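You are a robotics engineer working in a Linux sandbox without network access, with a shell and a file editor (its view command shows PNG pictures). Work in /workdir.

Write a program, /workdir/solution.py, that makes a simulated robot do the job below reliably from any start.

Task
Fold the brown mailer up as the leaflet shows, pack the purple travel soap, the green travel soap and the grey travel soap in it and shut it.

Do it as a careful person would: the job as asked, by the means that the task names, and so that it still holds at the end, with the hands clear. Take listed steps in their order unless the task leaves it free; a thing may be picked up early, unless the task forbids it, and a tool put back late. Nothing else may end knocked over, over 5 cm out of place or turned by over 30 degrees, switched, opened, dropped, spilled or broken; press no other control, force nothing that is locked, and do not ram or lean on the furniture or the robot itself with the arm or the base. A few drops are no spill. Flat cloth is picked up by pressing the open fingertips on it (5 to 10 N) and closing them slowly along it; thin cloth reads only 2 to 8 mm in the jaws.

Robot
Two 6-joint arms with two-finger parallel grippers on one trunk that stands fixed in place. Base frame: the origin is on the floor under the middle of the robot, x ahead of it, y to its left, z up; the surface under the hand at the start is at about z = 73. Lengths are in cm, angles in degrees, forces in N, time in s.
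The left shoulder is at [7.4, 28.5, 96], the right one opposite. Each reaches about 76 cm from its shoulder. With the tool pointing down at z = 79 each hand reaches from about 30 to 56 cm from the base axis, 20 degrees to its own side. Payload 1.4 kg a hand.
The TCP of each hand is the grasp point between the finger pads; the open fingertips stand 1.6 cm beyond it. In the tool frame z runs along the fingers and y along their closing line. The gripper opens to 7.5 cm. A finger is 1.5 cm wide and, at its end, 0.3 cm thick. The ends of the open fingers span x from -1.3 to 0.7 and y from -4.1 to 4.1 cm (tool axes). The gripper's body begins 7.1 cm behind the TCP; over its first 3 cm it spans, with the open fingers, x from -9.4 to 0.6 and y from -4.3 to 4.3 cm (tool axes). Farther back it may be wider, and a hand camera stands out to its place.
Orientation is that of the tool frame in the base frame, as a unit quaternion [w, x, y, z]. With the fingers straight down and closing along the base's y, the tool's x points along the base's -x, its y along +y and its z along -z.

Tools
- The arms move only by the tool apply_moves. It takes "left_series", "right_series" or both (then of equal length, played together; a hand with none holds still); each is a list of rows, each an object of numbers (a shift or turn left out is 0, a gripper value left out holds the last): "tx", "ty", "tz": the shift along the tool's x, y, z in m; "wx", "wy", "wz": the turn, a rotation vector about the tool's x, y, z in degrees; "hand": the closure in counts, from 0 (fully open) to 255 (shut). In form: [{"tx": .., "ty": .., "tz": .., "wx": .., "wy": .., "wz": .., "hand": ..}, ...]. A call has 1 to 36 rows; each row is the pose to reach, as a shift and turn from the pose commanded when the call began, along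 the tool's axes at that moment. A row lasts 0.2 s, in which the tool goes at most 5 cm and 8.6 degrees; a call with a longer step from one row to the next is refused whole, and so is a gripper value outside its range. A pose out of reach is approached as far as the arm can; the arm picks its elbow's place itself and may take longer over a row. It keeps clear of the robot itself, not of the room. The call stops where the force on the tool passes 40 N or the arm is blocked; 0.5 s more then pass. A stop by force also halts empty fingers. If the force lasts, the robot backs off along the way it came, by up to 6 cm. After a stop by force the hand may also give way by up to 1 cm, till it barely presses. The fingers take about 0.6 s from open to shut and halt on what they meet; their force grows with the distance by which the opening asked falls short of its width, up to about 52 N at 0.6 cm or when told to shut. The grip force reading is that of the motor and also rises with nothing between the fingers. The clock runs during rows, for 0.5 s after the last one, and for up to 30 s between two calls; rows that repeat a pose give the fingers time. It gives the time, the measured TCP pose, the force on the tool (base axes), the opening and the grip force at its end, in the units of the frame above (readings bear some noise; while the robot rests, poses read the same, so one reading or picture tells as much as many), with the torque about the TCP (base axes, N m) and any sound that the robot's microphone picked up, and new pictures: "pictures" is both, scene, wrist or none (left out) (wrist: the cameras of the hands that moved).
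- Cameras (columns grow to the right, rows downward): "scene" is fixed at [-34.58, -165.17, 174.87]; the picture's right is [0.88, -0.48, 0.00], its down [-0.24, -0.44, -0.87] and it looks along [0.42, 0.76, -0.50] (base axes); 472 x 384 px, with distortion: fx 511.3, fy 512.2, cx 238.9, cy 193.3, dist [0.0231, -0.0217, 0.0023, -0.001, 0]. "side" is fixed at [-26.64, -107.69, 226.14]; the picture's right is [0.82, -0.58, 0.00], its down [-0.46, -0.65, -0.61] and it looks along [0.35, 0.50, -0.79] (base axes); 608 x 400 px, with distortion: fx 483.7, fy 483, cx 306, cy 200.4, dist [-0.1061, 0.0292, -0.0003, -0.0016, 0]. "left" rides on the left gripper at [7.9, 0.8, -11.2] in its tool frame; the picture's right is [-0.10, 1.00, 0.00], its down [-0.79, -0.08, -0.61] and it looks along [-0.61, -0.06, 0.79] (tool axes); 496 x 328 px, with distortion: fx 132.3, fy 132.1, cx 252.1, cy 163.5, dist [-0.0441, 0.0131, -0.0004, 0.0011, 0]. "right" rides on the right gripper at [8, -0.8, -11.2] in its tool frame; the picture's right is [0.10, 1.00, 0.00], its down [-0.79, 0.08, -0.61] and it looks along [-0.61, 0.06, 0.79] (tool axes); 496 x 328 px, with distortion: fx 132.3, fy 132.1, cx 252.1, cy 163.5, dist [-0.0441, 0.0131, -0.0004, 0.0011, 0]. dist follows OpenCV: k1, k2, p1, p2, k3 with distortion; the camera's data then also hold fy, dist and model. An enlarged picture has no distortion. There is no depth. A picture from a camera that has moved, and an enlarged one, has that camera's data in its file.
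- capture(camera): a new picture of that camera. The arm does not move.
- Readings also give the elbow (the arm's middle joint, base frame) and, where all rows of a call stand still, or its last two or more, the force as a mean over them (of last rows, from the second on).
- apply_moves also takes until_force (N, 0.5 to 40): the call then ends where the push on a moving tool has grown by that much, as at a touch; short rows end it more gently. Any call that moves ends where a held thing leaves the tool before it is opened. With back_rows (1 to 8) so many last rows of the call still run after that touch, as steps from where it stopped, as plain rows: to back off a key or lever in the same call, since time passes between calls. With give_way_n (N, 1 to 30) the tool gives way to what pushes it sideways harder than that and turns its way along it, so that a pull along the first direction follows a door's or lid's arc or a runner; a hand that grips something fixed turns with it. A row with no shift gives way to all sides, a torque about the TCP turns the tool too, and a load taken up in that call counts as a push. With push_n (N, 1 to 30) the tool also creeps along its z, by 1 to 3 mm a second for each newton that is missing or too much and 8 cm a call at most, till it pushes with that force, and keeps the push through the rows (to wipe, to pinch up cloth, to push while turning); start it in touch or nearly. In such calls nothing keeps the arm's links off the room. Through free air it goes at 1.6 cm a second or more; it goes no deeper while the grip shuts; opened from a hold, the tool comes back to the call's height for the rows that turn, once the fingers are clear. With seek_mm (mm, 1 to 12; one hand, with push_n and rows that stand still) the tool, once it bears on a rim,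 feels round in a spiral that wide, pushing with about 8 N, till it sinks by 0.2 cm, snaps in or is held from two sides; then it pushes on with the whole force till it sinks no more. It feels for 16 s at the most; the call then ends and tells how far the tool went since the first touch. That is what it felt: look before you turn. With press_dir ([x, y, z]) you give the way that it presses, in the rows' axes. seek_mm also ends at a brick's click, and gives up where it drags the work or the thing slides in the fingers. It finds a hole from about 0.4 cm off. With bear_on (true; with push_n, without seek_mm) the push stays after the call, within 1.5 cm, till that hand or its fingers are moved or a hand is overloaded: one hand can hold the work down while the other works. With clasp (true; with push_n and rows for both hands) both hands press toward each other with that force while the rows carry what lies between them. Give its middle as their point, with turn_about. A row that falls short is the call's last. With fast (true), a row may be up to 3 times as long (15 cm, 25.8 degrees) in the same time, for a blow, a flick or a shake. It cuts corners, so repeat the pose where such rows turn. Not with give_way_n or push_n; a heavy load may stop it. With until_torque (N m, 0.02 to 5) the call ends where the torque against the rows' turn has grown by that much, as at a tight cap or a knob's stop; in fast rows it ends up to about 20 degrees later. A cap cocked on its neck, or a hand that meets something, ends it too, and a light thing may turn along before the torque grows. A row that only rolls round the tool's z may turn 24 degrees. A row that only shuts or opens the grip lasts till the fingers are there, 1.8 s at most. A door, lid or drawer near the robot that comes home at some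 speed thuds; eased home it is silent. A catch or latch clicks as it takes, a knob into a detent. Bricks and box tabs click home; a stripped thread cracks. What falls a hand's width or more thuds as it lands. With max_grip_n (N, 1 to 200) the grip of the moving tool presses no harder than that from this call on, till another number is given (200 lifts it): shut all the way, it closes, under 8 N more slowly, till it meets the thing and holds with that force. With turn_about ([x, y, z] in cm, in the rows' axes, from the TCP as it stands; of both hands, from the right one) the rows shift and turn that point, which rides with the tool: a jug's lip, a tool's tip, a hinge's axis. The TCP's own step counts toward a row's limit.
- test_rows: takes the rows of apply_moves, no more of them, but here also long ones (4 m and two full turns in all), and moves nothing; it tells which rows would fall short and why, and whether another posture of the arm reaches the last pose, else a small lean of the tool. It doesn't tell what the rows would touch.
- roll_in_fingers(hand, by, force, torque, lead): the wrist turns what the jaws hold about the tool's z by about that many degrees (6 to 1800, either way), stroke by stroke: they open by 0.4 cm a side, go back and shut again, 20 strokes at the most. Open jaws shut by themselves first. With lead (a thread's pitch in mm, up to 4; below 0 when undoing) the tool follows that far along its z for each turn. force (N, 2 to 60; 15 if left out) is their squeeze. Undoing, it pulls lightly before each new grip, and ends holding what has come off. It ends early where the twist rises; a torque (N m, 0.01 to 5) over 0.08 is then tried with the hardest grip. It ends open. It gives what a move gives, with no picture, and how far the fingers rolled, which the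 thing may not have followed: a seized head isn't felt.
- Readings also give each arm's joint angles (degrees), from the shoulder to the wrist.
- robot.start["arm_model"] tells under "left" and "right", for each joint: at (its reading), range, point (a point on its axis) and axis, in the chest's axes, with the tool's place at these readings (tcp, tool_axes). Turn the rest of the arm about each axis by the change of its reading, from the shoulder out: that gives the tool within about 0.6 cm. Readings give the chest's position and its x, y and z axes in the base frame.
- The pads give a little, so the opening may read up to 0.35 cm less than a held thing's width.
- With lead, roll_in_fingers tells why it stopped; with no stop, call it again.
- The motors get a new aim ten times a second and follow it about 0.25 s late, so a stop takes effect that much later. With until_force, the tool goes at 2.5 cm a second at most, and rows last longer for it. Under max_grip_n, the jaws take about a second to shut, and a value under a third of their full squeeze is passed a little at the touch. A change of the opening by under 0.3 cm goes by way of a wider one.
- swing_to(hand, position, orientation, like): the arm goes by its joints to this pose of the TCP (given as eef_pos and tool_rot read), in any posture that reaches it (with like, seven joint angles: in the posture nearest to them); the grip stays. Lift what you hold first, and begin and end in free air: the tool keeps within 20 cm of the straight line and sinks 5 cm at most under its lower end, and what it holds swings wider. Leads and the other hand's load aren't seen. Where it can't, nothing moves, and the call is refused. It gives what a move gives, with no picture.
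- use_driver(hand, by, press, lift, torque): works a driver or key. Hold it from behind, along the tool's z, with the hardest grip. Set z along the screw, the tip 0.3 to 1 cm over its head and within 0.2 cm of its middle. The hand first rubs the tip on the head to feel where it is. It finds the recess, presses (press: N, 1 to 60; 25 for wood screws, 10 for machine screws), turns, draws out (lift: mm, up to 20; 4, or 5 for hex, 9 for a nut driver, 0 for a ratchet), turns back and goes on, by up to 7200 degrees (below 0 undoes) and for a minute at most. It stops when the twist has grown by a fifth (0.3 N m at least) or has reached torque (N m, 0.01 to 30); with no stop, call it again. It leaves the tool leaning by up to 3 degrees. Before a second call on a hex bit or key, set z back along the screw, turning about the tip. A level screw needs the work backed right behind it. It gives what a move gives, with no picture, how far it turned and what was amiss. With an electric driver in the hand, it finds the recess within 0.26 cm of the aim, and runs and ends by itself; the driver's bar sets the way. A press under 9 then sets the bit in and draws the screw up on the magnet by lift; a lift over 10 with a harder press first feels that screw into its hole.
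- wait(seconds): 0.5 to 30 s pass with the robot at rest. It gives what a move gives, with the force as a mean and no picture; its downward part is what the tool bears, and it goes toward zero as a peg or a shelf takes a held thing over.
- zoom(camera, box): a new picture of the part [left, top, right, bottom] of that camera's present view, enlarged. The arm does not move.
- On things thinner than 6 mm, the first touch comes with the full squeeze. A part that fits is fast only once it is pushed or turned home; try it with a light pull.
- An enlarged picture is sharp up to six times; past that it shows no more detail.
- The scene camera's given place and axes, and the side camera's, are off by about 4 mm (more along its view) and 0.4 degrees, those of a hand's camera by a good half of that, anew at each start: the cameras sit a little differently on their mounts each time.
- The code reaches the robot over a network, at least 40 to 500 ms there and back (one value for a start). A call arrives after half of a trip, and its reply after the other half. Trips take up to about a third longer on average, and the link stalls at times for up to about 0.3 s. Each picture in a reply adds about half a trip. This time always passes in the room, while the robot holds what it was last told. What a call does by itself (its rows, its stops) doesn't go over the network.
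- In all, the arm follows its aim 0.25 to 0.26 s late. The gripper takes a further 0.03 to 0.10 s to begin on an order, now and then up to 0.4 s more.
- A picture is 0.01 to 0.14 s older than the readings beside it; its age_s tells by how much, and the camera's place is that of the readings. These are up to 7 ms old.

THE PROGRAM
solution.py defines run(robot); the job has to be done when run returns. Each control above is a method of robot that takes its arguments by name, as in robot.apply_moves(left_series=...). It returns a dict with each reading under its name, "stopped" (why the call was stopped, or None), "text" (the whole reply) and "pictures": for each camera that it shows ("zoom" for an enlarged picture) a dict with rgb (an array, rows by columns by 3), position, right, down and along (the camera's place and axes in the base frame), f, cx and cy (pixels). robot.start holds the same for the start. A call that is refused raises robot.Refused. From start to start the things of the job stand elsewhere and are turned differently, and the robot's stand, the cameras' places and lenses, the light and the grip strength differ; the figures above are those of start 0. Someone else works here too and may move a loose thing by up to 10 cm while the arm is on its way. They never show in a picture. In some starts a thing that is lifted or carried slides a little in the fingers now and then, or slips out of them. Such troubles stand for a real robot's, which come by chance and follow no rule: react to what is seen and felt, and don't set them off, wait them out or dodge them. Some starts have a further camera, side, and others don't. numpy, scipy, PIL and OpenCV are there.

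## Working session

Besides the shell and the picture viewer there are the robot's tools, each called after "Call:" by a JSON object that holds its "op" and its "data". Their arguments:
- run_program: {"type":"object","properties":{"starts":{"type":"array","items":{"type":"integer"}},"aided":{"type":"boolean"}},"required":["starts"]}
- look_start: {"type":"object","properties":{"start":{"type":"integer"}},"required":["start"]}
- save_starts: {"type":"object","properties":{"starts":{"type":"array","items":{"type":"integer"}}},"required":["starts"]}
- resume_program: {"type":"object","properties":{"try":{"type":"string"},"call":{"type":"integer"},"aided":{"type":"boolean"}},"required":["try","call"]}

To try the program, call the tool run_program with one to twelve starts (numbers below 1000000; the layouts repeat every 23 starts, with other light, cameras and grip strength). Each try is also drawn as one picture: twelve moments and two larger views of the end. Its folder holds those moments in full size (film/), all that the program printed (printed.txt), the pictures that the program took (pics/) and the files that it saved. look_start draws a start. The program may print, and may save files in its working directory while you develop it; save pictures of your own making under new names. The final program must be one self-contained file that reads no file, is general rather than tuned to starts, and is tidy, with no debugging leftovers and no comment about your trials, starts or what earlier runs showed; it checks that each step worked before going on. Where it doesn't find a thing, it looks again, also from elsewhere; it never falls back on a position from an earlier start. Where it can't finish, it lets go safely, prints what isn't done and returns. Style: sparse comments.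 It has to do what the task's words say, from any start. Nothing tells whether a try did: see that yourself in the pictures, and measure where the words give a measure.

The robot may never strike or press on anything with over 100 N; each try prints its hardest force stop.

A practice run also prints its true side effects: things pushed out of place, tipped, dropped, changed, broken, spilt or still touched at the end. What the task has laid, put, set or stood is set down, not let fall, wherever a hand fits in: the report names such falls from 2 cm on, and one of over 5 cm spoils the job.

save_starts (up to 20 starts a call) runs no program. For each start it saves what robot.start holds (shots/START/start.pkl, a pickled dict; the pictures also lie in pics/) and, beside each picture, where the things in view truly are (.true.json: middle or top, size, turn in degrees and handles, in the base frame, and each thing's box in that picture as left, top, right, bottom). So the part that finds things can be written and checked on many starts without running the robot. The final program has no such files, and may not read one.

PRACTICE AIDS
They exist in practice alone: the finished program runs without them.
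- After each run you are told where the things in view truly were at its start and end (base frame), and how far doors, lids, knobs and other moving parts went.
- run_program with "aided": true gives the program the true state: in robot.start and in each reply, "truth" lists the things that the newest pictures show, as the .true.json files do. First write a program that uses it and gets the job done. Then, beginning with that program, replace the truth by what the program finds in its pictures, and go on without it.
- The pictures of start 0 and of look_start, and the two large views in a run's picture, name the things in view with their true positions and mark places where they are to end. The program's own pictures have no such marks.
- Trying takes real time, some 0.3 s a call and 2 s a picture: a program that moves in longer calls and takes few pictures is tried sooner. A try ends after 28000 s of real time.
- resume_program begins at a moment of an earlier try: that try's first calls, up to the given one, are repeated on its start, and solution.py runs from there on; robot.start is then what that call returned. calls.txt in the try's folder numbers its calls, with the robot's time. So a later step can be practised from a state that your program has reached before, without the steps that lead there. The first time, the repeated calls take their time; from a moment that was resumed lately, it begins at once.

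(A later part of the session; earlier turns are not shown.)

```bash
cd /workdir; cat src/d_sight.py src/d_table.py
```

```text
from c_shape import *

# Ranges of log(red / green), log(blue / green) and log(green), each less that of the table.
COLOURS = {
    'table': [(-0.1, 0.08), (-0.12, 0.09), (-0.9, 0.4)],
    'card': [(0.17, 0.6), (-0.4, 0.03), (-1.5, 0.6)],
    'purple': [(0.17, 0.9), (0.22, 0.9), (-1.2, 0.7)],
    'green': [(-0.12, 0.1), (-0.03, 0.2), (0.14, 1)],
    'grey': [(-0.03, 0.18), (0.12, 0.35), (-0.6, 0.9)],
}


def build_edges(step=0.6):
    points, outward, owner = [], [], []
    for i, (_, _, _, outline) in enumerate(PANELS.values()):
        for a, b in zip(outline, np.roll(outline, -1, 0)):
            count = max(1, int(np.linalg.norm(b - a) / step))
            for s in (np.arange(count) + 0.5) / count:
                points.append([*(a + s * (b - a)), CARD / 2])
                outward.append(unit([(b - a)[1], (a - b)[0], 0]))
                owner.append(i)
    return np.array(points), np.array(outward), np.array(owner)


def build_lineage():
    carried = np.zeros((len(PANELS), len(HINGES)))
    for i, name in enumerate(PANELS):
        while name != 'base':
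            carried[i, HINGES.index(name)] = 1
            name = PANELS[name][0]
    return carried


def build_patches(step=2.4):
    xy = np.mgrid[-24:24.1:step, -11.4:30:step].reshape(2, -1).T
    owner, which = np.nonzero([inside(p[3], xy, -0.2) for p in PANELS.values()])
    return np.pad(xy[which], ((0, 0), (0, 1))), owner


def spread(frames, points, owner):
    """Where points of the flat blank lie, with its panels at these frames."""
    return np.einsum('nij,nj->ni', frames[owner, :3, :3], points) + frames[owner, :3, 3]


EDGE_POINTS, EDGE_OUTWARD, EDGE_OWNER = build_edges()
PATCHES = build_patches()
LINEAGE = build_lineage()
CUT = distance([p[3] for p in PANELS.values()], EDGE_POINTS + 0.05 * EDGE_OUTWARD) > 0


def likeness(kind, colours):
    """From 0 to 1: how like that kind of thing the colours are."""
    low, high = np.array(COLOURS[kind], float).T[..., None]
    return np.clip(0.5 + np.min(np.minimum(colours - low, high - colours) / [[0.05], [0.05], [0.12]], 0), 0, 1)


def small_pose(x):
    return pose(x[3:6], cv2.Rodrigues(np.radians(x[:3]))[0])


def twist(point, axis):
    return np.radians(np.r_[axis, cross(point, axis)])


def frame_twists(T):
    """The twists of a degree about, and a centimetre along, each axis of the frame."""
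    return np.column_stack([twist(T[:3, 3], a) for a in T[:3, :3].T] + [np.r_[0, 0, 0, a] for a in T[:3, :3].T])


def first_hit(eye, points, frames):
    """For the ray through each point: how far on it meets card (1 = at the point), and on which panel."""
    depth, which = np.full(len(points), np.inf), np.full(len(points), -1)
    for i, (frame, (_, _, _, outline)) in enumerate(zip(frames, PANELS.values())):
        back = inv(frame)
        o = apply(back, eye)
        d = apply(back, points) - o
        t = (CARD / 2 - o[2]) / np.where(abs(d[:, 2]) < 1e-9, 1e-9, d[:, 2])
        hit = (t > 0) & (t < depth) & inside(outline, o[:2] + t[:, None] * d[:, :2], 0.12)
        depth[hit], which[hit] = t[hit], i
    return depth, which


class View:
    """One picture, with the camera's pose as far as it is known."""

    def __init__(self, name, picture, reading, spheres, tint=None):
        self.name, self.picture, self.reading, self.spheres = name, picture, reading, spheres
        self.jitter = np.zeros(6)
        u, _, v = np.linalg.svd(np.column_stack([picture[k] for k in ('right', 'down', 'along')]))
        self.pose = self.given = pose(picture['position'], u @ v)
        r, g, b = np.log(gaussian_filter(picture['rgb'].astype(np.float32), (0.7, 0.7, 0)) + 3).transpose(2, 0, 1)
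        self.size = np.array(g.shape[::-1])
        self.colours = np.array([r - g, b - g, g])
        self.tint = self.table_tint() if tint is None else tint
        self.colours -= self.tint[:, None, None]
        self.brown = (self.colours[0] - 0.5 * self.colours[1]) / 0.38

    def table_tint(self):
        """The table's colour in this camera. All colours are then reckoned from it."""
        points = np.mgrid[20:80, -60:60, TABLE:TABLE + 1].reshape(3, -1).T
        colours = self.colours_at(points[self.clear(points)])
        green = (colours[0] < 0.08) & (colours[1] < -0.09)
        return np.median(colours[:, green], axis=1) if green.sum() > 50 else np.array([-0.09, -0.22, 4.85])

    def colours_at(self, points):
        uv = self.project(points)
        return np.array([self.sample(c, uv) for c in self.colours])

    def project(self, points):
        c = self.picture
        d = apply(inv(self.pose), points)
        z = np.maximum(d[..., 2], 0.3 * np.linalg.norm(d, axis=-1))
        x, y = d[..., 0] / z, d[..., 1] / z
        k1, k2, p1, p2, k3 = c.get('dist', np.zeros(5))
        r = x * x + y * y
        g = 1 + k1 * r + k2 * r * r + k3 * r ** 3
        return np.stack([c['cx'] + c['f'] * (x * g + 2 * p1 * x * y + p2 * (r + 2 * x * x)),
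                         c['cy'] + c.get('fy', c['f']) * (y * g + p1 * (r + 2 * y * y) + 2 * p2 * x * y)], -1)

    def shows(self, points, border=3):
        uv = self.project(points)
        d = apply(inv(self.pose), points)
        return np.all((uv > border) & (uv < self.size - 1 - border), -1) & (d[..., 2] > 0.3 * np.linalg.norm(d, axis=-1))

    def sample(self, image, uv):
        return map_coordinates(image, [uv[..., 1], uv[..., 0]], order=1, mode='nearest')

    def clear(self, points):
        """Which of the points are in the picture and not behind the robot."""
        eye = self.pose[:3, 3]
        c = self.spheres[:, :3] - eye
        keep = np.linalg.norm(c, axis=1) > self.spheres[:, 3] + 3.5
        c, r = c[keep].astype(np.float32), self.spheres[keep, 3] + 0.25
        shown = self.shows(points)
        ray = points[shown] - eye
        span = np.linalg.norm(ray, axis=1)[:, None]
        along = (ray / span).astype(np.float32) @ c.T
        behind = np.any((along > np.sqrt(np.sum(c * c, 1) - r * r).astype(np.float32)) & (along < span), 1)
        t = (np.array(SHELF)[:, None] - eye) / np.where(ray == 0, 1e-9, ray)
        shown[shown] = ~behind & (t.min(0).max(1).clip(0) > t.max(0).min(1).clip(None, 1))
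        return shown

    def edges(self, frames, which=slice(None)):
        """The mailer's edges that this view should show."""
        eye, owner = self.pose[:3, 3], EDGE_OWNER[which]
        F = frames[owner]
        X = spread(frames, EDGE_POINTS[which], owner)
        out = np.einsum('nij,nj->ni', F[:, :3, :3], EDGE_OUTWARD[which])
        face = F[:, :3, 2]
        span = np.linalg.norm(X - eye, axis=1)
        across = np.cross(np.cross(face, out), X - eye)
        across /= np.linalg.norm(across, axis=1)[:, None]
        across *= np.where(np.sum(across * out, 1) < 0, -1, 1)[:, None]
        depth, _ = first_hit(eye, X - 0.05 * out, frames)
        keep = self.clear(X) & ((1 - depth) * span < 0.45)
        X, face, across, owner, out = X[keep], face[keep], across[keep], owner[keep], out[keep]
        X = X + face * (CARD / 2 * np.clip(np.sum(face * across, 1) * 4, -1, 1))[:, None]
        free = np.all([first_hit(eye, X + d * across, frames)[1] < 0 for d in (0.3, 0.7)], 0)
        uv = self.project(X)
        tangent = self.project(X + 0.05 * np.cross(face, out)) - uv
        normal = tangent[:, ::-1] * [1, -1] / np.linalg.norm(tangent, axis=1)[:, None].clip(1e-9)
        scale = np.sum((self.project(X + 0.05 * across) - uv) * normal, 1) / 0.05
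        return dict(X=X, across=across, owner=owner, free=free, uv=uv, step=normal * scale[:, None], pixel=1 / abs(scale))

    def contrast(self, e):
        """How well the picture bears these edges out, by its changes of light and colour across them."""
        pitch = np.maximum(0.07, 0.8 * e['pixel'])[:, None]
        across = (np.arange(-7, 5) * pitch)[..., None] * e['step'][:, None]
        side = e['step'][:, ::-1] * [1, -1]
        uv = e['uv'][:, None, None] + across[:, :, None] + np.array([-0.3, 0, 0.3])[:, None] * side[:, None, None]
        light, brown = (self.sample(image, uv).mean(2) for image in (self.colours[2], self.brown))
        change = (abs(light[:, 3:] - light[:, :-3]) + 0.3 * abs(brown[:, 3:] - brown[:, :-3])).max(1)
        card = brown[:, :4].max(1) > 0.65
        return 0.6 * np.sum((np.clip(change / 0.1, 0, 2) * card - 1) * np.minimum(1, 0.12 / e['pixel']))

    def match(self, e, reach):
        """How far across each edge the picture shows it (cm), and how clearly."""
        reach = np.maximum(reach, 2.5 * e['pixel'])
        pitch = np.maximum(reach / 24, 0.6 * e['pixel'])
        s = np.arange(-30, 31) * pitch[:, None]
        uv = e['uv'][:, None] + s[..., None] * e['step'][:, None]
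        brown, lit = self.sample(self.brown, uv), self.sample(self.colours[2], uv[:, 12:]) > -0.75
        score = (brown[:, 4:-8] - brown[:, 8:-4]) * (brown[:, :-12] > 0.65) * (brown[:, 12:] < brown[:, :-12] - 0.5)
        score *= e['free'][:, None] * lit
        s = s[:, 6:-6]
        best = np.argmax(np.minimum(score, 0.6) * (1.2 - (s / reach[:, None]) ** 2).clip(0), 1)[:, None]
        near = score * (abs(np.arange(s.shape[1]) - best) <= 4)
        peak = near.max(1)
        weight = (near - 0.5 * peak[:, None]).clip(0) + 1e-12
        return np.sum(weight * s, 1) / weight.sum(1), (peak > 0.16) * 1.0


class Sight:
    """Keeps the mailer's pose, its fold angles and the errors of arms and cameras, and fits them to pictures."""

    def __init__(self, arms):
        self.arms = arms
        arm = [2.5, 2.5, 2, 2.5, 2.5, 3] + [0.6] * 6 + [0.5] * 6 + [0.25] * 6
        self.slots = {'left': slice(0, 24), 'right': slice(24, 48), 'scene': slice(48, 54), 'side': slice(54, 60)}
        self.errors = np.zeros(60)
        self.cover = np.diag(np.square(arm * 2 + [0.4, 0.4, 0.4, 0.4, 0.4, 0.8] * 2))
        self.local = {side: np.zeros(6) for side in SIDES}
        self.box = np.eye(4)
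        self.angles = dict(FLAT)

    def true(self, side, reading):
        arm = self.arms[side]
        return arm.bent(reading, arm.error_terms(reading) @ self.errors[self.slots[side]][:18] + self.local[side])

    def aim(self, side, T):
        reading = T
        for _ in range(3):
            reading = reading @ inv(self.true(side, reading)) @ T
        return reading

    def frames(self, box=None, angles=None):
        return (self.box if box is None else box) @ np.array(list(panel_frames(angles or self.angles).values()))

    def place(self, view, errors=None, jitter=None):
        """Sets the view's pose; gives its twists for the lasting errors and for the passing ones."""
        x = (self.errors if errors is None else errors)[self.slots[view.name]]
        jitter = view.jitter if jitter is None else jitter
        if view.reading is None:
            view.pose = view.given @ small_pose(x + 0.1 * jitter)
            return frame_twists(view.pose), 0.1 * frame_twists(view.pose)
        arm = self.arms[view.name]
        terms = arm.error_terms(view.reading)
        view.pose = arm.bent(view.reading, terms @ x[:18] + jitter) @ inv(view.reading) @ view.given @ small_pose(x[18:])
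        joints = np.column_stack([twist(*s) for s in arm.screws(view.reading)])
        return np.hstack([joints @ terms, frame_twists(view.pose)]), joints

    def fit(self, views, slide, doubts, box=None, angles=None):
        """Fits the edges in the views. slide: doubt of the box's place (cm); doubts: of the folds (degrees)."""
        box0, angles0 = (self.box if box is None else box), (angles or self.angles)
        size = 79 + 6 * len(views)
        prior = np.diag(1 / np.r_[np.ones(60), slide * 4, slide, slide, [doubts.get(h, 1.0) for h in HINGES],
                                  [0.3] * 6 * len(views)] ** 2)
        prior[:60, :60] = np.linalg.inv(self.cover)
        u, cover, doubt = np.zeros(size), np.linalg.inv(prior), np.linalg.inv(prior)
        for shrink in (1, 0.7, 0.5, 0.3, 0.2, 0.1, 0.05, 0, 0):
            box = box0 @ small_pose(np.r_[0, 0, u[60:63], 0])
            angles = {h: angles0[h] + d for h, d in zip(HINGES, u[63:79])}
            frames = self.frames(box, angles)
            hinges = np.column_stack([twist(apply(F, p), F[:3, :3] @ cross(o, UP))
                                      for F, (_, p, o, _) in zip(frames[1:], list(PANELS.values())[1:])])
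            parts = []
            for i, view in enumerate(views):
                lasting, passing = self.place(view, self.errors + u[:60], u[79 + 6 * i:85 + 6 * i])
                e = view.edges(frames)
                w = np.hstack([np.cross(e['X'], e['across']), e['across']])
                J = np.zeros((len(w), size))
                J[:, self.slots[view.name]] = -w @ lasting
                J[:, 79 + 6 * i:85 + 6 * i] = -w @ passing
                J[:, 60:63] = w @ frame_twists(box)[:, 2:5]
                J[:, 63:79] = w @ hinges * LINEAGE[e['owner']]
                reach = 0.3 + 2.2 * np.sqrt(np.sum(J @ (shrink ** 2 * doubt + cover * (shrink < 1)) * J, 1)).clip(0, 2)
                offset, clear = view.match(e, reach)
                parts.append((J, offset, clear, reach, 0.1 + e['pixel'], e['owner'], e['free']))
                view.found = e, offset, clear
            J, offset, clear, reach, noise, owner, free = map(np.concatenate, zip(*parts))
            step = np.zeros(size)
            for soft in (0.6, 0.35, 0.25):
                weight = clear / noise ** 2 / (1 + ((offset - J @ step) / (soft * reach)) ** 2) ** 2
                cover = np.linalg.inv(prior + J.T * weight @ J)
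                step = cover @ (J.T @ (weight * offset) - prior @ u)
            u += step
        good = (clear > 0) & (abs(offset - J @ step) < 0.06 + noise * 0.6)
        return SimpleNamespace(
            box=box0 @ small_pose(np.r_[0, 0, u[60:63], 0]), angles={h: angles0[h] + d for h, d in zip(HINGES, u[63:79])},
            doubts=dict(zip(HINGES, np.sqrt(np.diag(cover))[63:79])), errors=self.errors + u[:60], cover=cover[:60, :60],
            jitters=list(zip(views, u[79:].reshape(-1, 6))),
            good=int(good.sum()), share=good[free].mean() if free.any() else 0.0, strain=float(u @ prior @ u),
            support={n: (int(good[owner == i].sum()), int(np.sum(free & (owner == i)))) for i, n in enumerate(PANELS)})

    def scan(self, views, fit, hinge):
        """The angle of this fold, from all that it can have, whose edges the views show best."""
        moved = LINEAGE[EDGE_OWNER, HINGES.index(hinge)] * CUT > 0
        tries = np.r_[fit.angles[hinge], -45:(125 if hinge.startswith(('ear', 'wing', 'tuck', 'inner')) else 95):3]
        score = [sum(view.contrast(view.edges(frames, moved)) for view in views)
                 for frames in (self.frames(fit.box, {**fit.angles, hinge: angle}) for angle in tries)]
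        score = score - np.minimum(abs(tries - tries[0]) / 3, 5)
        return tries[score.argmax()]

    def search(self, views):
        """The mailer's rough pose anywhere on the table, from where the views show card."""
        shape = spread(self.frames(np.eye(4)), *PATCHES)
        low, step = np.array([-15, -70, TABLE]), np.array([1.25, 1.25, 3])
        cells = np.array([90, 113, round(shape[:, 2].max() / 3) + 1])
        points = low + step * np.indices(cells).reshape(3, -1).T
        votes = np.zeros(len(points))
        for view in views:
            self.place(view)
            seen = view.clear(points)
            votes[seen] += 2 * likeness('card', view.colours_at(points[seen])) - 1
        votes = gaussian_filter(votes.reshape(cells), (1, 1, 0))
        places = np.mgrid[20:62:1.25, -36:36:1.25, TABLE:TABLE + 1].reshape(3, -1).T
        found = []
        for yaw in range(0, 360, 6):
            index = np.round((places[:, None] + shape @ rot(UP, yaw).T - low) / step).astype(int).clip(0, cells - 1)
            score = votes[tuple(index.T)].mean(0)
            found.append((score.max(), yaw, *places[score.argmax()]))
        _, yaw, *place = max(found)
        return pose(place, rot(UP, yaw))

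    def accept(self, fit):
        self.box, self.angles, self.errors = fit.box, fit.angles, fit.errors
        self.cover = fit.cover + 1e-4 * np.eye(60)
        for view, jitter in fit.jitters:
            view.jitter = self.local[view.name] = jitter
            self.place(view)
from d_sight import *

SOAP = np.array([9.1, 5.0, 1.8])
SOAPS = ('purple', 'green', 'grey')


def from_above(views, points, kinds):
    """For each kind, how much the points look like it (-1 to 1; 0 if unseen). Sharper views count more."""
    flat = points.reshape(-1, 3)
    total, weights = np.zeros((len(kinds), len(flat))), np.full(len(flat), 1e-9)
    for view in views:
        seen = view.clear(flat)
        ray = view.pose[:3, 3] - flat[seen]
        span = np.linalg.norm(ray, axis=1)
        weight = (ray[:, 2] / span) ** 2 * np.minimum(view.picture['f'] / span, 8) ** 2
        colours = view.colours_at(flat[seen])
        if 'green' in kinds and seen.any():
            light = np.full(len(flat), np.median(colours[2]))
            light[seen] = colours[2]
            light = np.clip(128 + 80 * light, 0, 255).astype(np.uint8).reshape(points.shape[:2])
            colours[2] -= np.clip((cv2.medianBlur(light, 41).ravel()[seen] - 128.0) / 80, -0.25, 0.25)
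        total[:, seen] += weight * (2 * np.array([likeness(kind, colours) for kind in kinds]) - 1)
        weights[seen] += weight
    return (total / weights).reshape(-1, *points.shape[:2]).astype(np.float32)


def grid(low, high, z, cell=0.5):
    return np.mgrid[low[0]:high[0]:cell, low[1]:high[1]:cell, z:z + 0.5][..., 0].transpose(1, 2, 0)


def find_soap(views, kind, region, level=TABLE):
    """The pose of the soap's middle within the region, and how well it shows (up to 1)."""
    points = grid(region.min(0) - 7, region.max(0) + 7, level + 0.65 * SOAP[2])
    middles = points[14:-14, 14:-14, :2]
    soap, table, card = from_above(views, points, [kind, 'table', 'card'])
    ground = np.minimum(np.maximum(table, card), -soap)
    patch = grid((-7, -7), (7.1, 7.1), 0)

    def scores(yaw):
        out = np.max(abs(patch @ rot(UP, yaw))[..., :2] - SOAP[:2] / 2, -1)
        body, ring = np.clip(0.5 - out / 0.6, 0, 1), np.clip(0.5 + out / 0.6, 0, 1) * np.clip((2 - out) / 0.5, 0, 1)
        a, b = (cv2.matchTemplate(image, (mask / mask.sum()).astype(np.float32), cv2.TM_CCORR)
                for image, mask in ((soap, body), (ground, ring)))
        return (a + b) / 2 - (abs(a - b) - 0.35).clip(0) / 2

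    yaws = np.arange(0, 180, 7.5)
    score = np.array([scores(yaw) for yaw in yaws]) - ~inside(region, middles)
    best = np.unravel_index(score.argmax(), score.shape)
    weight = (score - score.max() + 0.06).clip(0) * (np.linalg.norm(middles - middles[best[1:]], axis=-1) < 2)
    middle = np.tensordot(weight.sum(0), middles) / weight.sum()
    yaw = np.angle(weight.sum((1, 2)) @ np.exp(2j * np.radians(yaws)), deg=True) / 2
    return pose([*middle, level + SOAP[2] / 2], rot(UP, yaw)), score.max()


def soap_outline(soap):
    return hull(apply(soap, np.array([[1, 1, 0], [1, -1, 0], [-1, 1, 0], [-1, -1, 0]]) * SOAP / 2))


def chart_table(views, covered):
    """The table's outline, and those of the large things that stand on it."""
    points = grid((5, -90), (112, 90), TABLE, 1.0)
    bare = cv2.morphologyEx((from_above(views, points, ['table'])[0] > 0).astype(np.uint8), cv2.MORPH_OPEN, np.ones((3, 3)))
    taken = distance(covered, points) < 1.5
    _, labels, stats, _ = cv2.connectedComponentsWithStats(bare | taken)
    outline = hull(points[(labels == 1 + stats[1:, 4].argmax()) & (bare > 0)])
    rest = (inside(outline, points, -2) & (bare == 0) & ~taken).astype(np.uint8)
    count, labels, stats, _ = cv2.connectedComponentsWithStats(cv2.morphologyEx(rest, cv2.MORPH_OPEN, cv2.getStructuringElement(cv2.MORPH_ELLIPSE, (7, 7))))
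    return outline, [hull(points[labels == i]) for i in range(1, count) if stats[i, 4] > 200]
```

```bash
cd /workdir; cat src/e_motion.py
```

```text
from d_table import *

TIP = np.array([0.15, 0.0, 1.5])
OPEN = 7.5
LOAD = np.array([[x, y, 1.2, 1.2] for x in (-4.6, 0, 2.6) for y in (-1.5, 1.5)])


class Trouble(Exception):
    pass


def other(side):
    return SIDES[side == 'left']


def tip_at(point, R, tip=TIP):
    return pose(np.asarray(point, float) - R @ tip, R)


class Rig:
    """Moves the arms, in true coordinates, and looks."""

    def __init__(self, robot):
        self.robot = robot
        self.arms = {s: Arm(robot.start, s) for s in SIDES}
        self.sight = Sight(self.arms)
        self.command = {s: read_pose(robot.start, s) for s in SIDES}
        self.opening = {s: OPEN for s in SIDES}
        self.grip_limit = {s: 200 for s in SIDES}
        self.reply = robot.start
        self.lenses = {}
        self.lenses = {name: self.view(name, picture) for name, picture in robot.start['pictures'].items()}
        self.fixed = [name for name in self.lenses if name not in SIDES]
        self.table, self.stands, self.soaps = None, [], {}
        self.adrift, self.clicks = set(), 0
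        self.carrying = self.gripped = None
        self.packed = []
        self.random = np.random.default_rng(0)

    def reading(self, side):
        return read_pose(self.reply, side)

    def width(self, side):
        return self.reply[side + '_gripper_width']

    def where(self, side):
        return self.sight.true(side, self.reading(side))

    def spheres(self, side):
        return arm_spheres(self.arms[side], self.where(side), self.width(side))[0]

    def aim(self, side, T, force=None, tip=TIP, most=MOST_GIVE):
        T = self.sight.aim(side, T)
        return self.arms[side].within(T if force is None else self.arms[side].pressing(T, tip, force, most))

    def play(self, plans, again=1, **options):
        """plans: for each hand, rows of (command, opening). Tells whether all of them ran as asked.
        again: how often to go on, slowly, after a stop by force."""
        count = len(next(iter(plans.values())))
        for first in range(0, count, 36):
            series = {}
            for side, rows in plans.items():
                series[side + '_series'] = []
                for T, opening in rows[first:first + 36]:
                    D = inv(self.command[side]) @ T
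                    values = np.r_[D[:3, 3] / 100, rotvec(D[:3, :3]), np.clip(255 * (1 - opening / OPEN), 0, 255)]
                    series[side + '_series'].append(dict(zip(('tx', 'ty', 'tz', 'wx', 'wy', 'wz', 'hand'), values.tolist())))
            try:
                self.reply = self.robot.apply_moves(**series, **options)
            except self.robot.Refused as refusal:
                raise Trouble(str(refusal))
            for side, rows in plans.items():
                self.command[side], self.opening[side] = rows[first:first + 36][-1]
            self.clicks += self.reply['text'].count('click')
            stopped = self.reply['stopped'] or ''
            rest = {s: plans.get(s, [(self.command[s], self.opening[s])] * count) for s in SIDES}
            if 'now the measured' in self.reply['text']:
                self.command = {side: self.reading(side) for side in SIDES}
            row, hit = re.search(r'row (\d+)', stopped), bool(re.search('force|blocked', stopped))
            if row and (again if hit else 'left the tool' in stopped and self.carrying is None):
                rest = {s: list(zip(*rows[first + int(row[1]) - 1:])) for s, rows in rest.items()}
                return self.together({s: r[0] for s, r in rest.items()}, {s: r[1] for s, r in rest.items()}, 1.0 if hit else 4.6,
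                                     again=again - hit, **options)
            if stopped or 'out of reach' in self.reply['text']:
                self.adrift.update(SIDES)
                if hit:
                    raise Trouble(stopped)
                return False
        return True

    def anchor(self, side):
        """In free air, after a call that ended early: makes sure of the pose that the robot holds as commanded."""
        T = self.reading(side)
        try:
            self.reply = self.robot.swing_to(hand=side, position=T[:3, 3].tolist(), orientation=list(self.reply[side + '_tool_rot']),
                                             like=list(self.reply[side + '_joint angles']))
        except self.robot.Refused:
            pass
        self.command[side] = T
        self.adrift.discard(side)

    def together(self, commands, openings={}, speed=1.5, **options):
        """Leads each hand through its commands, all in step; speed: cm in a row."""
        plans = {side: [(self.command[side], self.opening[side])] for side in commands}
        for i in range(len(next(iter(commands.values())))):
            gaps = [gap(plans[side][-1][0], commands[side][i]) for side in plans]
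            count = 1 + int(max(max(far / speed, angle / min(8, 5 * speed)) for far, angle in gaps))
            for side, rows in plans.items():
                last, was = rows[-1]
                opening = openings[side][i] if side in openings else was
                rows += [(blend(last, commands[side][i], s), was + s * (opening - was)) for s in np.arange(1, count + 1) / count]
        return self.play({side: rows[1:] for side, rows in plans.items()}, **options)

    def move(self, side, commands, opening=None, speed=1.5, grip=None, **options):
        if grip is not None and grip != self.grip_limit[side]:
            options['max_grip_n'] = self.grip_limit[side] = grip
        return self.together({side: commands}, {} if opening is None else {side: np.broadcast_to(opening, len(commands))}, speed, **options)

    def jaws(self, side, opening, grip=200):
        return self.move(side, [self.command[side]], opening, grip=grip)

    def settle(self, side, T, within=0.12):
        """Goes straight to T and takes out what friction leaves."""
        goal = self.aim(side, T)
        self.move(side, [goal])
        for _ in range(3):
            miss = goal[:3, 3] - self.reading(side)[:3, 3]
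            if np.linalg.norm(miss) < within or np.linalg.norm(miss) > 1.0:
                break
            self.move(side, [pose(miss) @ self.command[side]])

    def wait(self, seconds):
        self.reply = self.robot.wait(seconds=seconds)

    def elbow_room(self, side, T):
        """How far the command for this pose keeps from the joints' limits and from the robot's body; 4 is ample."""
        S, margin = arm_spheres(self.arms[side], self.sight.aim(side, T), OPEN)
        return min(margin / 3, block_distance(S[:-3], *SHELF).min() - 1.5, 4)

    def room_check(self, side, width):
        """A function that gives the clearances (cm) of this arm, at a pose, to everything known."""
        panels = [(F, p[3], apply(F, [*p[3].mean(0), 0])) for F, p in zip(self.sight.frames(), PANELS.values())
                  if apply(F, np.pad(p[3], ((0, 0), (0, 1))))[:, 2].max() > TABLE + 0.4]
        neighbour = self.spheres(other(side))
        prisms = [(outline, 32) for outline in self.stands] + [(soap_outline(F), SOAP[2]) for F in self.soaps.values()]

        def clearances(T):
            S, margin = arm_spheres(self.arms[side], T, width)
            if self.carrying is not None:
                S = np.vstack([np.column_stack([apply(T, LOAD[:, :3]), LOAD[:, 3]]), S])
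            card = 9.0
            for F, outline, middle in panels:
                close = S[np.linalg.norm(S[:, :3] - middle, axis=1) - S[:, 3] < 14]
                card = min(card, panel_distance(close, F, outline).min(initial=9))
            things = [prism_distance(S, *prism) for prism in prisms]
            return np.array([margin / 2, np.min(S[:, 2] - S[:, 3]) - TABLE - CARD, block_distance(S[:-3], *SHELF).min(),
                             mutual_distance(S, neighbour), card, min(things, default=9)])
        return clearances

    def route(self, side, goal, width):
        """A clear way by the joints from where the hand is to the goal, as poses."""
        arm, start = self.arms[side], self.where(side)
        clearances = self.room_check(side, width)
        ends = [(T, clearances(T)) for T in (start, goal)]
        q0, q1 = arm.solve(start)[0], arm.solve(goal)[0]
        if ends[1][1][0] < 0:
            raise Trouble('the %s hand cannot reach its place' % side)

        def at(q):
            return arm.bent(start, q - q0)

        def free(T):
            need = np.min([c - 0.25 + 0.2 * max(0, np.dot(gap(T, E), [1, 0.2]) - 1) for E, c in ends] + [[1.8, 1.8, 3, 3, 1.8, 1.8]], 0)
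            return np.all(clearances(T) > need)

        def steps(a, b):
            count = 1 + int(np.max(abs(b - a) * [1.0, 0.9, 0.7, 0.45, 0.35, 0.25]) / 1.6)
            return [a + s * (b - a) for s in np.arange(1, count + 1) / count]

        def joined(a, b):
            qs = steps(a, b)
            return all(free(at(q)) for q in qs[2::4] + qs[0::4] + qs[1::2])

        def exits(T, q):
            found, home = [q], unit((arm.base - T[:3, 3]) * [1, 1, 0])
            for shift in (6 * UP, -6 * T[:3, 2], 12 * UP, 10 * UP - 6 * T[:3, 2], 20 * UP, 4 * UP + 6 * home, 10 * UP + 12 * home):
                r, margin, _ = arm.solve(pose(shift) @ T)
                if margin > 2 and joined(q, r):
                    found.append(r)
            return found

        def ways():
            yield [q0, q1]
            outs, ins = exits(start, q0), exits(goal, q1)
            for a, b in sorted(((a, b) for a in outs for b in ins), key=lambda p: np.abs(np.r_[p[0] - q0, p[1] - q1]).sum()):
                yield [q0, a, b, q1]
            for i in range(150):
                a, b = outs[self.random.integers(len(outs))], ins[self.random.integers(len(ins))]
                via = np.clip((a + b) / 2 + self.random.normal(0, 10 + i / 5, 6), arm.range[:, 0] + 5, arm.range[:, 1] - 5)
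                if np.allclose(arm.solve(at(via))[0], via, atol=0.5) and free(at(via)):
                    yield [q0, a, via, b, q1]

        for way in ways():
            legs = list(zip(way, way[1:]))
            if all(joined(a, b) for a, b in (legs[1:-1] or legs)):
                return [at(q) for a, b in legs if np.any(a != b) for q in steps(a, b)[::-2][::-1]] or [goal]
        raise Trouble('no clear way for the %s hand' % side)

    def travel(self, side, goal, opening=None):
        opening = self.opening[side] if opening is None else opening
        if side in self.adrift:
            self.anchor(side)
        if opening < self.opening[side]:
            self.jaws(side, opening)
            if self.width(side) > opening + 0.12 and self.reply[side + '_grip_force'] > 20:
                raise Trouble('the %s hand has caught something' % side)
        way = self.route(side, goal, self.width(side))
        if not self.move(side, [self.aim(side, T) for T in way], speed=4.5, again=0):
            raise Trouble('the %s arm was stopped on its way' % side)
        if opening > self.opening[side]:
            self.jaws(side, opening)

    def view(self, name, picture):
        view = View(name, picture, self.reading(name) if name in SIDES else None, np.vstack([self.spheres(s) for s in SIDES]),
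                    self.lenses[name].tint if self.lenses else None)
        view.jitter = self.sight.local.get(name, view.jitter)
        self.sight.place(view)
        return view

    def capture(self, name):
        return self.view(name, self.robot.capture(camera=name)['pictures'][name])

    def picture(self, name, points):
        """An enlarged picture of the part of that camera's view that holds the points."""
        lens = copy(self.lenses[name])
        low, high = np.zeros(2), lens.size
        if name in SIDES:
            lens.pose = self.where(name) @ inv(lens.reading) @ lens.given
            low, high = np.array([70, 0]), np.array([lens.size[0] - 70, 0.68 * lens.size[1]])
        uv = lens.project(points[lens.shows(points)])
        if len(uv) < 3:
            return None
        a, b = np.clip(uv.min(0) - 8, low, high), np.clip(uv.max(0) + 8, low, high)
        half = np.max(np.maximum((b - a) / lens.size, 1 / 6)) * lens.size / 2
        middle = np.clip((a + b) / 2, half, lens.size - half)
        reply = self.robot.zoom(camera=name, box=np.r_[middle - half, middle + half].round().astype(int).tolist())
        return self.view(name, reply['pictures']['zoom'])

    def pictures(self, names, points):
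        return [v for v in (self.picture(n, points) for n in names) if v]

    def look(self, slide=1.0, doubts={}, names=('left', 'right', 'scene')):
        """Measures the mailer anew. Where it isn't as expected, it is looked for all over the table."""
        views = self.pictures(names, spread(self.sight.frames(), EDGE_POINTS, EDGE_OWNER))
        fit = self.sight.fit(views, slide, doubts)
        folded = [hinge for hinge, doubt in doubts.items() if doubt >= 10]
        if folded:
            for hinge in folded:
                fit.angles[hinge] = self.sight.scan(views, fit, hinge)
            doubts = {**doubts, **dict.fromkeys(folded, 2)}
            self.sight.angles.update({hinge: fit.angles[hinge] for hinge in folded})
            fit = self.sight.fit(views, slide, doubts)
        if fit.share < 0.55:
            views += [self.capture(name) for name in self.lenses]
            fit = max((self.sight.fit(views, 2.0, doubts, box) for box in (None, self.sight.search(views))), key=lambda f: f.good)
            if fit.share < 0.4:
                raise Trouble('the mailer does not look as it should')
        self.sight.accept(fit)
        return fit
```

```bash
cd /workdir; cat src/e_slide.py
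```

```text
from e_motion import *

OUTWARD = {'left': 1, 'right': -1}
SURVEY = [([38, 33, 100], [0.4, 0, -1], [-1, 0, 0]), ([42, 18, 101], [0.25, -0.25, -1], [-0.2, 1, 0]),
          ([33, 48, 101], [0.25, 0.2, -1], [-1, -0.4, 0])]
SURE = 0.42


def heading(T):
    return np.degrees(np.arctan2(T[1, 0], T[0, 0]))


def wrap(degrees):
    return (degrees + 180) % 360 - 180


def on_table(x, y, yaw):
    return pose([x, y, TABLE], rot(UP, yaw))


def slant(azimuth, dip):
    a, d = np.radians([azimuth, dip])
    return np.array([np.cos(a) * np.cos(d), np.sin(a) * np.cos(d), -np.sin(d)])


def facing(k, azimuth, dip, roll):
    """A hand's axes: it points along the slant, and its camera is rolled away from below. k = -1 mirrors it."""
    R = axes(slant(azimuth, dip), slant(azimuth, dip + 90)) @ rot(UP, roll)
    return axes(R[:, 2] * [k, 1, 1], R[:, 0] * [k, 1, 1])


class Mover(Rig):
    """Finds the things, and slides them about on the table."""
    lag = 7.0

    def raise_hand(self, side, point, z, x):
        m = np.array([1, OUTWARD[side], 1])
        self.travel(side, pose(m * point, axes(m * z, m * x)))

    def park(self, side):
        self.raise_hand(side, [33, 31, 93], [0.35, -0.35, -1], [-1, 0.5, 0])

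    def park_both(self):
        try:
            self.park('left')
        except Trouble:
            self.park('right')
            self.park('left')
        else:
            self.park('right')

    def withdraw(self, side):
        """Lets go of what the hand holds or presses, and draws it back."""
        if self.reading(side)[2, 3] > TABLE + 26:
            return
        self.move(side, [self.reading(side)], speed=2.5)
        if self.reply[side + '_grip_force'] > 3 and self.width(side) > 0.08:
            self.jaws(side, min(OPEN, self.width(side) + 2))
        T = self.reading(side)
        self.move(side, [self.arms[side].within(pose(up * UP - back * T[:3, 2]) @ T) for up, back in ((0.7, 3), (4, 5))])

    def look_over_table(self, station):
        for side in sorted(SIDES, key=lambda s: -OUTWARD[s] * self.where(s)[1, 3]):
            self.raise_hand(side, *station)
        return [self.capture(side) for side in SIDES]

    def survey(self):
        views = list(self.lenses.values())
        for count, station in enumerate(SURVEY):
            views += self.look_over_table(station)
            if count == 0:
                views += [self.capture(name) for name in self.fixed]
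                continue
            fit = self.sight.fit(views, 2.0, {}, self.sight.search(views))
            if fit.share < 0.55:
                continue
            self.sight.accept(fit)
            self.table, self.stands = chart_table([v for v in views if v.name in SIDES], footprints(self.sight.frames()))
            found = {kind: find_soap(views, kind, self.table) for kind in SOAPS}
            self.soaps = {kind: soap for kind, (soap, score) in found.items() if score > SURE}
            if len(self.soaps) == len(SOAPS):
                return
        raise Trouble('the mailer or one of the soaps was not found')

    def look_at_soap(self, side, kind):
        """Measures a soap anew, from nearby if it is still there. Tells how far off it was."""
        was = self.soaps[kind][:3, 3]
        corners = np.pad(disc(was, 9), ((0, 0), (0, 1)), constant_values=was[2])
        soap, score = find_soap(self.pictures([side], corners), kind, disc(was, 4))
        if score < SURE:
            soap = self.seek_soap(side, kind)
        self.soaps[kind] = soap
        return np.linalg.norm(soap[:3, 3] - was)

    def check_soaps(self):
        views = self.look_over_table(SURVEY[0])
        for kind, was in self.soaps.items():
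            soap, score = find_soap(views, kind, disc(was[:3, 3], 13))
            if score > SURE and gap(soap, was)[0] > 2:
                self.soaps[kind] = soap

    def seek_soap(self, side, kind):
        views = []
        for station in [None] + SURVEY:
            if station:
                self.raise_hand(side, *station)
            views += [self.capture(name) for name in ([side] if station else self.lenses)]
            soap, score = find_soap(views, kind, self.table)
            if score > SURE + 0.1:
                break
        if score < SURE:
            raise Trouble('the %s soap is nowhere to be seen' % kind)
        return soap

    def easiest(self, side, points):
        """The axes in which this hand best brings its fingertips to all of these points, and the room that it has then."""
        clearances = self.room_check(side, 0)
        k, out = OUTWARD[side], np.mean(points, 0) - self.arms[side].base
        azimuth = np.degrees(np.arctan2(out[1], out[0]))
        options = [facing(1, azimuth, dip, k * roll) for dip, roll in ((65, 0), (55, 0), (47, 0), (78, 0), (78, 60), (78, -60), (88, 85), (88, -85))]

        def room(R):
            c = np.array([clearances(tip_at(p + h * UP, R)) for p in points for h in (0, 3)])
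            return min(c[:, [0, 2]].min(), c[1::2, 4:].min() + 2, 4)
        return max(((R, room(R)) for R in options), key=lambda option: option[1])

    def stroke(self, thing, goal, fingers, force=6.0):
        """Presses fingertips on a thing and draws it along the table. fingers: each hand's spot on the thing, and its axes."""
        spots, level = {s: spot for s, (spot, _) in fingers.items()}, {s: apply(thing, spot)[2] for s, (spot, _) in fingers.items()}

        def play(stages, speed=1.2):
            self.together({s: [self.aim(s, tip_at(p, R), -f * force * UP) for p, f in stages(s)] for s, (_, R) in fingers.items()}, speed=speed)

        def tips():
            return {s: np.r_[apply(self.where(s), TIP)[:2], level[s]] for s in fingers}

        play(lambda s: [(apply(thing, spots[s]), f) for f in (0, 1)], 0.4)
        spots = {s: apply(inv(thing), p) for s, p in tips().items()}
        count = 2 + int(max(np.multiply(gap(thing, goal), [1, 0.2])))
        play(lambda s: [(apply(blend(thing, goal, u), spots[s]), 1) for u in np.linspace(0, 1, count)])
        aims = {s: apply(goal, spots[s]) for s in fingers}
        for _ in range(4):
            miss = {s: apply(goal, spots[s]) - p for s, p in tips().items()}
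            if max(map(np.linalg.norm, miss.values())) < 0.6:
                break
            play(lambda s: [(aims[s] + u * miss[s], 1) for u in (0.33, 0.67, 1)])
            aims = {s: aims[s] + miss[s] for s in fingers}
        now = tips()
        play(lambda s: [(aims[s] + u * (now[s] - aims[s]), 1) for u in (0.3, 0.6, 1)]
             + [(now[s] + h * UP, f) for h, f in ((0, 0.5), (0, 0), (1.5, 0), (4, 0))])

    def soap_side(self, kind):
        return SIDES[int(self.soaps[kind][1, 3] < 0)]

    def soap_places(self, kind, keep_off):
        """Free places for a soap near its arm, the best first, and whether it can slide to each."""
        soap, base = self.soaps[kind], self.arms[self.soap_side(kind)].base
        others = [soap_outline(F) for name, F in self.soaps.items() if name != kind]
        fixed = footprints(self.sight.frames()) + self.stands
        xy = grid((26, -70), (68, 70), soap[2, 3], 1.5).reshape(-1, 3)
        reach = np.linalg.norm((xy - base)[:, :2], axis=1)
        room = np.min([-beyond(self.table, xy) - 7.5, distance(others, xy) - 9.5, distance(fixed, xy) - 8,
                       distance(keep_off, xy) - 6.5, reach - 24, (60 if keep_off else 42) - reach], 0)
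        xy, reach = xy[room > 0], reach[room > 0]
        shift = xy - soap[:3, 3]
        rim = apply(soap, np.array([[x, y, 0] for x in (-1, -0.3, 0.3, 1) for y in (-1, 0, 1)]) * SOAP / 2)
        steps = np.linspace(0, 1, 12)[:, None] * shift[:, None]
        along = distance(others + fixed, steps[:, :, None] + rim).min(2)
        need = np.minimum(along[:, :1] - 0.3 + 0.1 * np.linalg.norm(steps, axis=2), 2)
        slides = np.all(along > need, 1)
        order = np.argsort(np.linalg.norm(shift, axis=1) + 0.8 * (reach - 43).clip(0) + 25 * ~slides)
        return list(zip(xy[order], slides[order]))

    def slide_soap(self, kind, place):
        side, soap, top = self.soap_side(kind), self.soaps[kind], (SOAP[2] / 2 - 0.05) * UP
        R, _ = self.easiest(side, [soap[:3, 3] + top, place + top])
        self.travel(side, tip_at(soap[:3, 3] + top + 3.5 * UP, R), 0)
        if self.look_at_soap(side, kind) < 2:
            goal = pose(place, self.soaps[kind][:3, :3])
            self.stroke(self.soaps[kind], goal, {side: (top, R)}, 5)
            self.soaps[kind] = goal
            self.look_at_soap(side, kind)

    def flat_room(self, box):
        """How far the flat blank, at this pose, is from the leaflet and from the robot's column."""
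        return distance(self.stands + [disc(np.zeros(2), 7.5)], apply(box, EDGE_POINTS)).min()

    def work_place(self):
        """Where the blank lies while its front and back walls are raised."""
        def cost(box):
            rim = apply(box, [[x, y, 0] for x in (-10.5, 10.5) for y in (-5.4, 5.4)])
            return (abs(box[0, 3] - 43) + 2 * abs(box[1, 3] - np.interp(box[0, 3], [37, 43], [2, 6])) + 5 * max(0, 3 - self.flat_room(box))
                    + 4 * max(0, 1 + beyond(self.table, rim).max()))
        return min((on_table(x, y, -168) for x in range(34, 49) for y in range(0, 11, 2)), key=cost)

    def next_stroke(self, box, goal):
        angle = np.clip(wrap(heading(goal) - heading(box)), -58, 58)

        def cost(end):
            room = min(self.flat_room(blend(box, end, u)) for u in np.linspace(0.15, 1, 7))
            return (abs(wrap(heading(goal) - heading(end))) / 4 + 0.7 * gap(end, goal)[0] + 20 * max(0, min(2.5, self.flat_room(box)) - room)
                    + 20 * max(0, 11 + beyond(self.table, end[:3, 3])) + 2 * max(0, gap(box, end)[0] - 20))
        middles = [goal[:2, 3] + [dx, dy] for dx in (0, -2, -4, -7, -10, 3) for dy in (0, (box - goal)[1, 3] / 2)]
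        return min((on_table(*m, heading(box) + share * angle) for m in middles for share in (1, 0.6, 0.3, 0)), key=cost)

    def sweep(self, goal):
        """What the blank will pass over on its way to the goal."""
        box, covered = self.sight.box, []
        for _ in range(5):
            end = self.next_stroke(box, goal)
            for u in np.linspace(0, 1, 2 + int(max(np.divide(gap(box, end), [4, 9])))):
                covered += footprints(self.sight.frames(blend(box, end, u)))
            box = end
            if max(gap(box, goal)) < 0.1:
                break
        return covered

    def drag_blank(self, end):
        """One stroke with a fingertip of each hand. The blank lags in the turn, so the hands go that much farther."""
        box = self.sight.box
        angle = wrap(heading(end) - heading(box))
        fingers, starts = {}, {}
        for side in SIDES:
            spots = [box[:3, :3].T @ rot(UP, OUTWARD[side] * bearing - angle / 2) @ [11, 0, 0.25] for bearing in (90, 70, 50)]
            spot, R, _ = max(((spot, *self.easiest(side, [apply(blend(box, end, u), spot) for u in (0, 0.5, 1.15)])) for spot in spots),
                             key=lambda option: min(option[2], 3.3))
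            fingers[side], starts[side] = (spot, R), tip_at(apply(box, spot) + 3 * UP, R)
        room = {s: mutual_distance(arm_spheres(self.arms[s], starts[s], 0)[0], self.spheres(other(s))) for s in SIDES}
        first = max(SIDES, key=room.get)
        if room[first] < 4:
            self.park(other(first))
        for side in (first, other(first)):
            self.travel(side, starts[side], 0)
        self.look()
        if max(np.divide(gap(box, self.sight.box), [1.3, 8])) > 1:
            return
        beyond_end = np.clip(1.2 * angle, -self.lag, self.lag)
        end = end @ turn([0, 0, 0], UP, beyond_end)
        for share in (1, 0.8, 0.6, 0.4, 0.2):
            stop = blend(box, end, share)
            if mutual_distance(*(arm_spheres(self.arms[s], tip_at(apply(stop, spot), R), 0)[0] for s, (spot, R) in fingers.items())) > 3:
                break
        self.stroke(box, stop, fingers)
        self.sight.box = stop @ turn([0, 0, 0], UP, -beyond_end)
        self.look(2.5)
        self.lag = np.clip(0.85 * abs(wrap(heading(stop) - heading(self.sight.box))), 5, 14)
```

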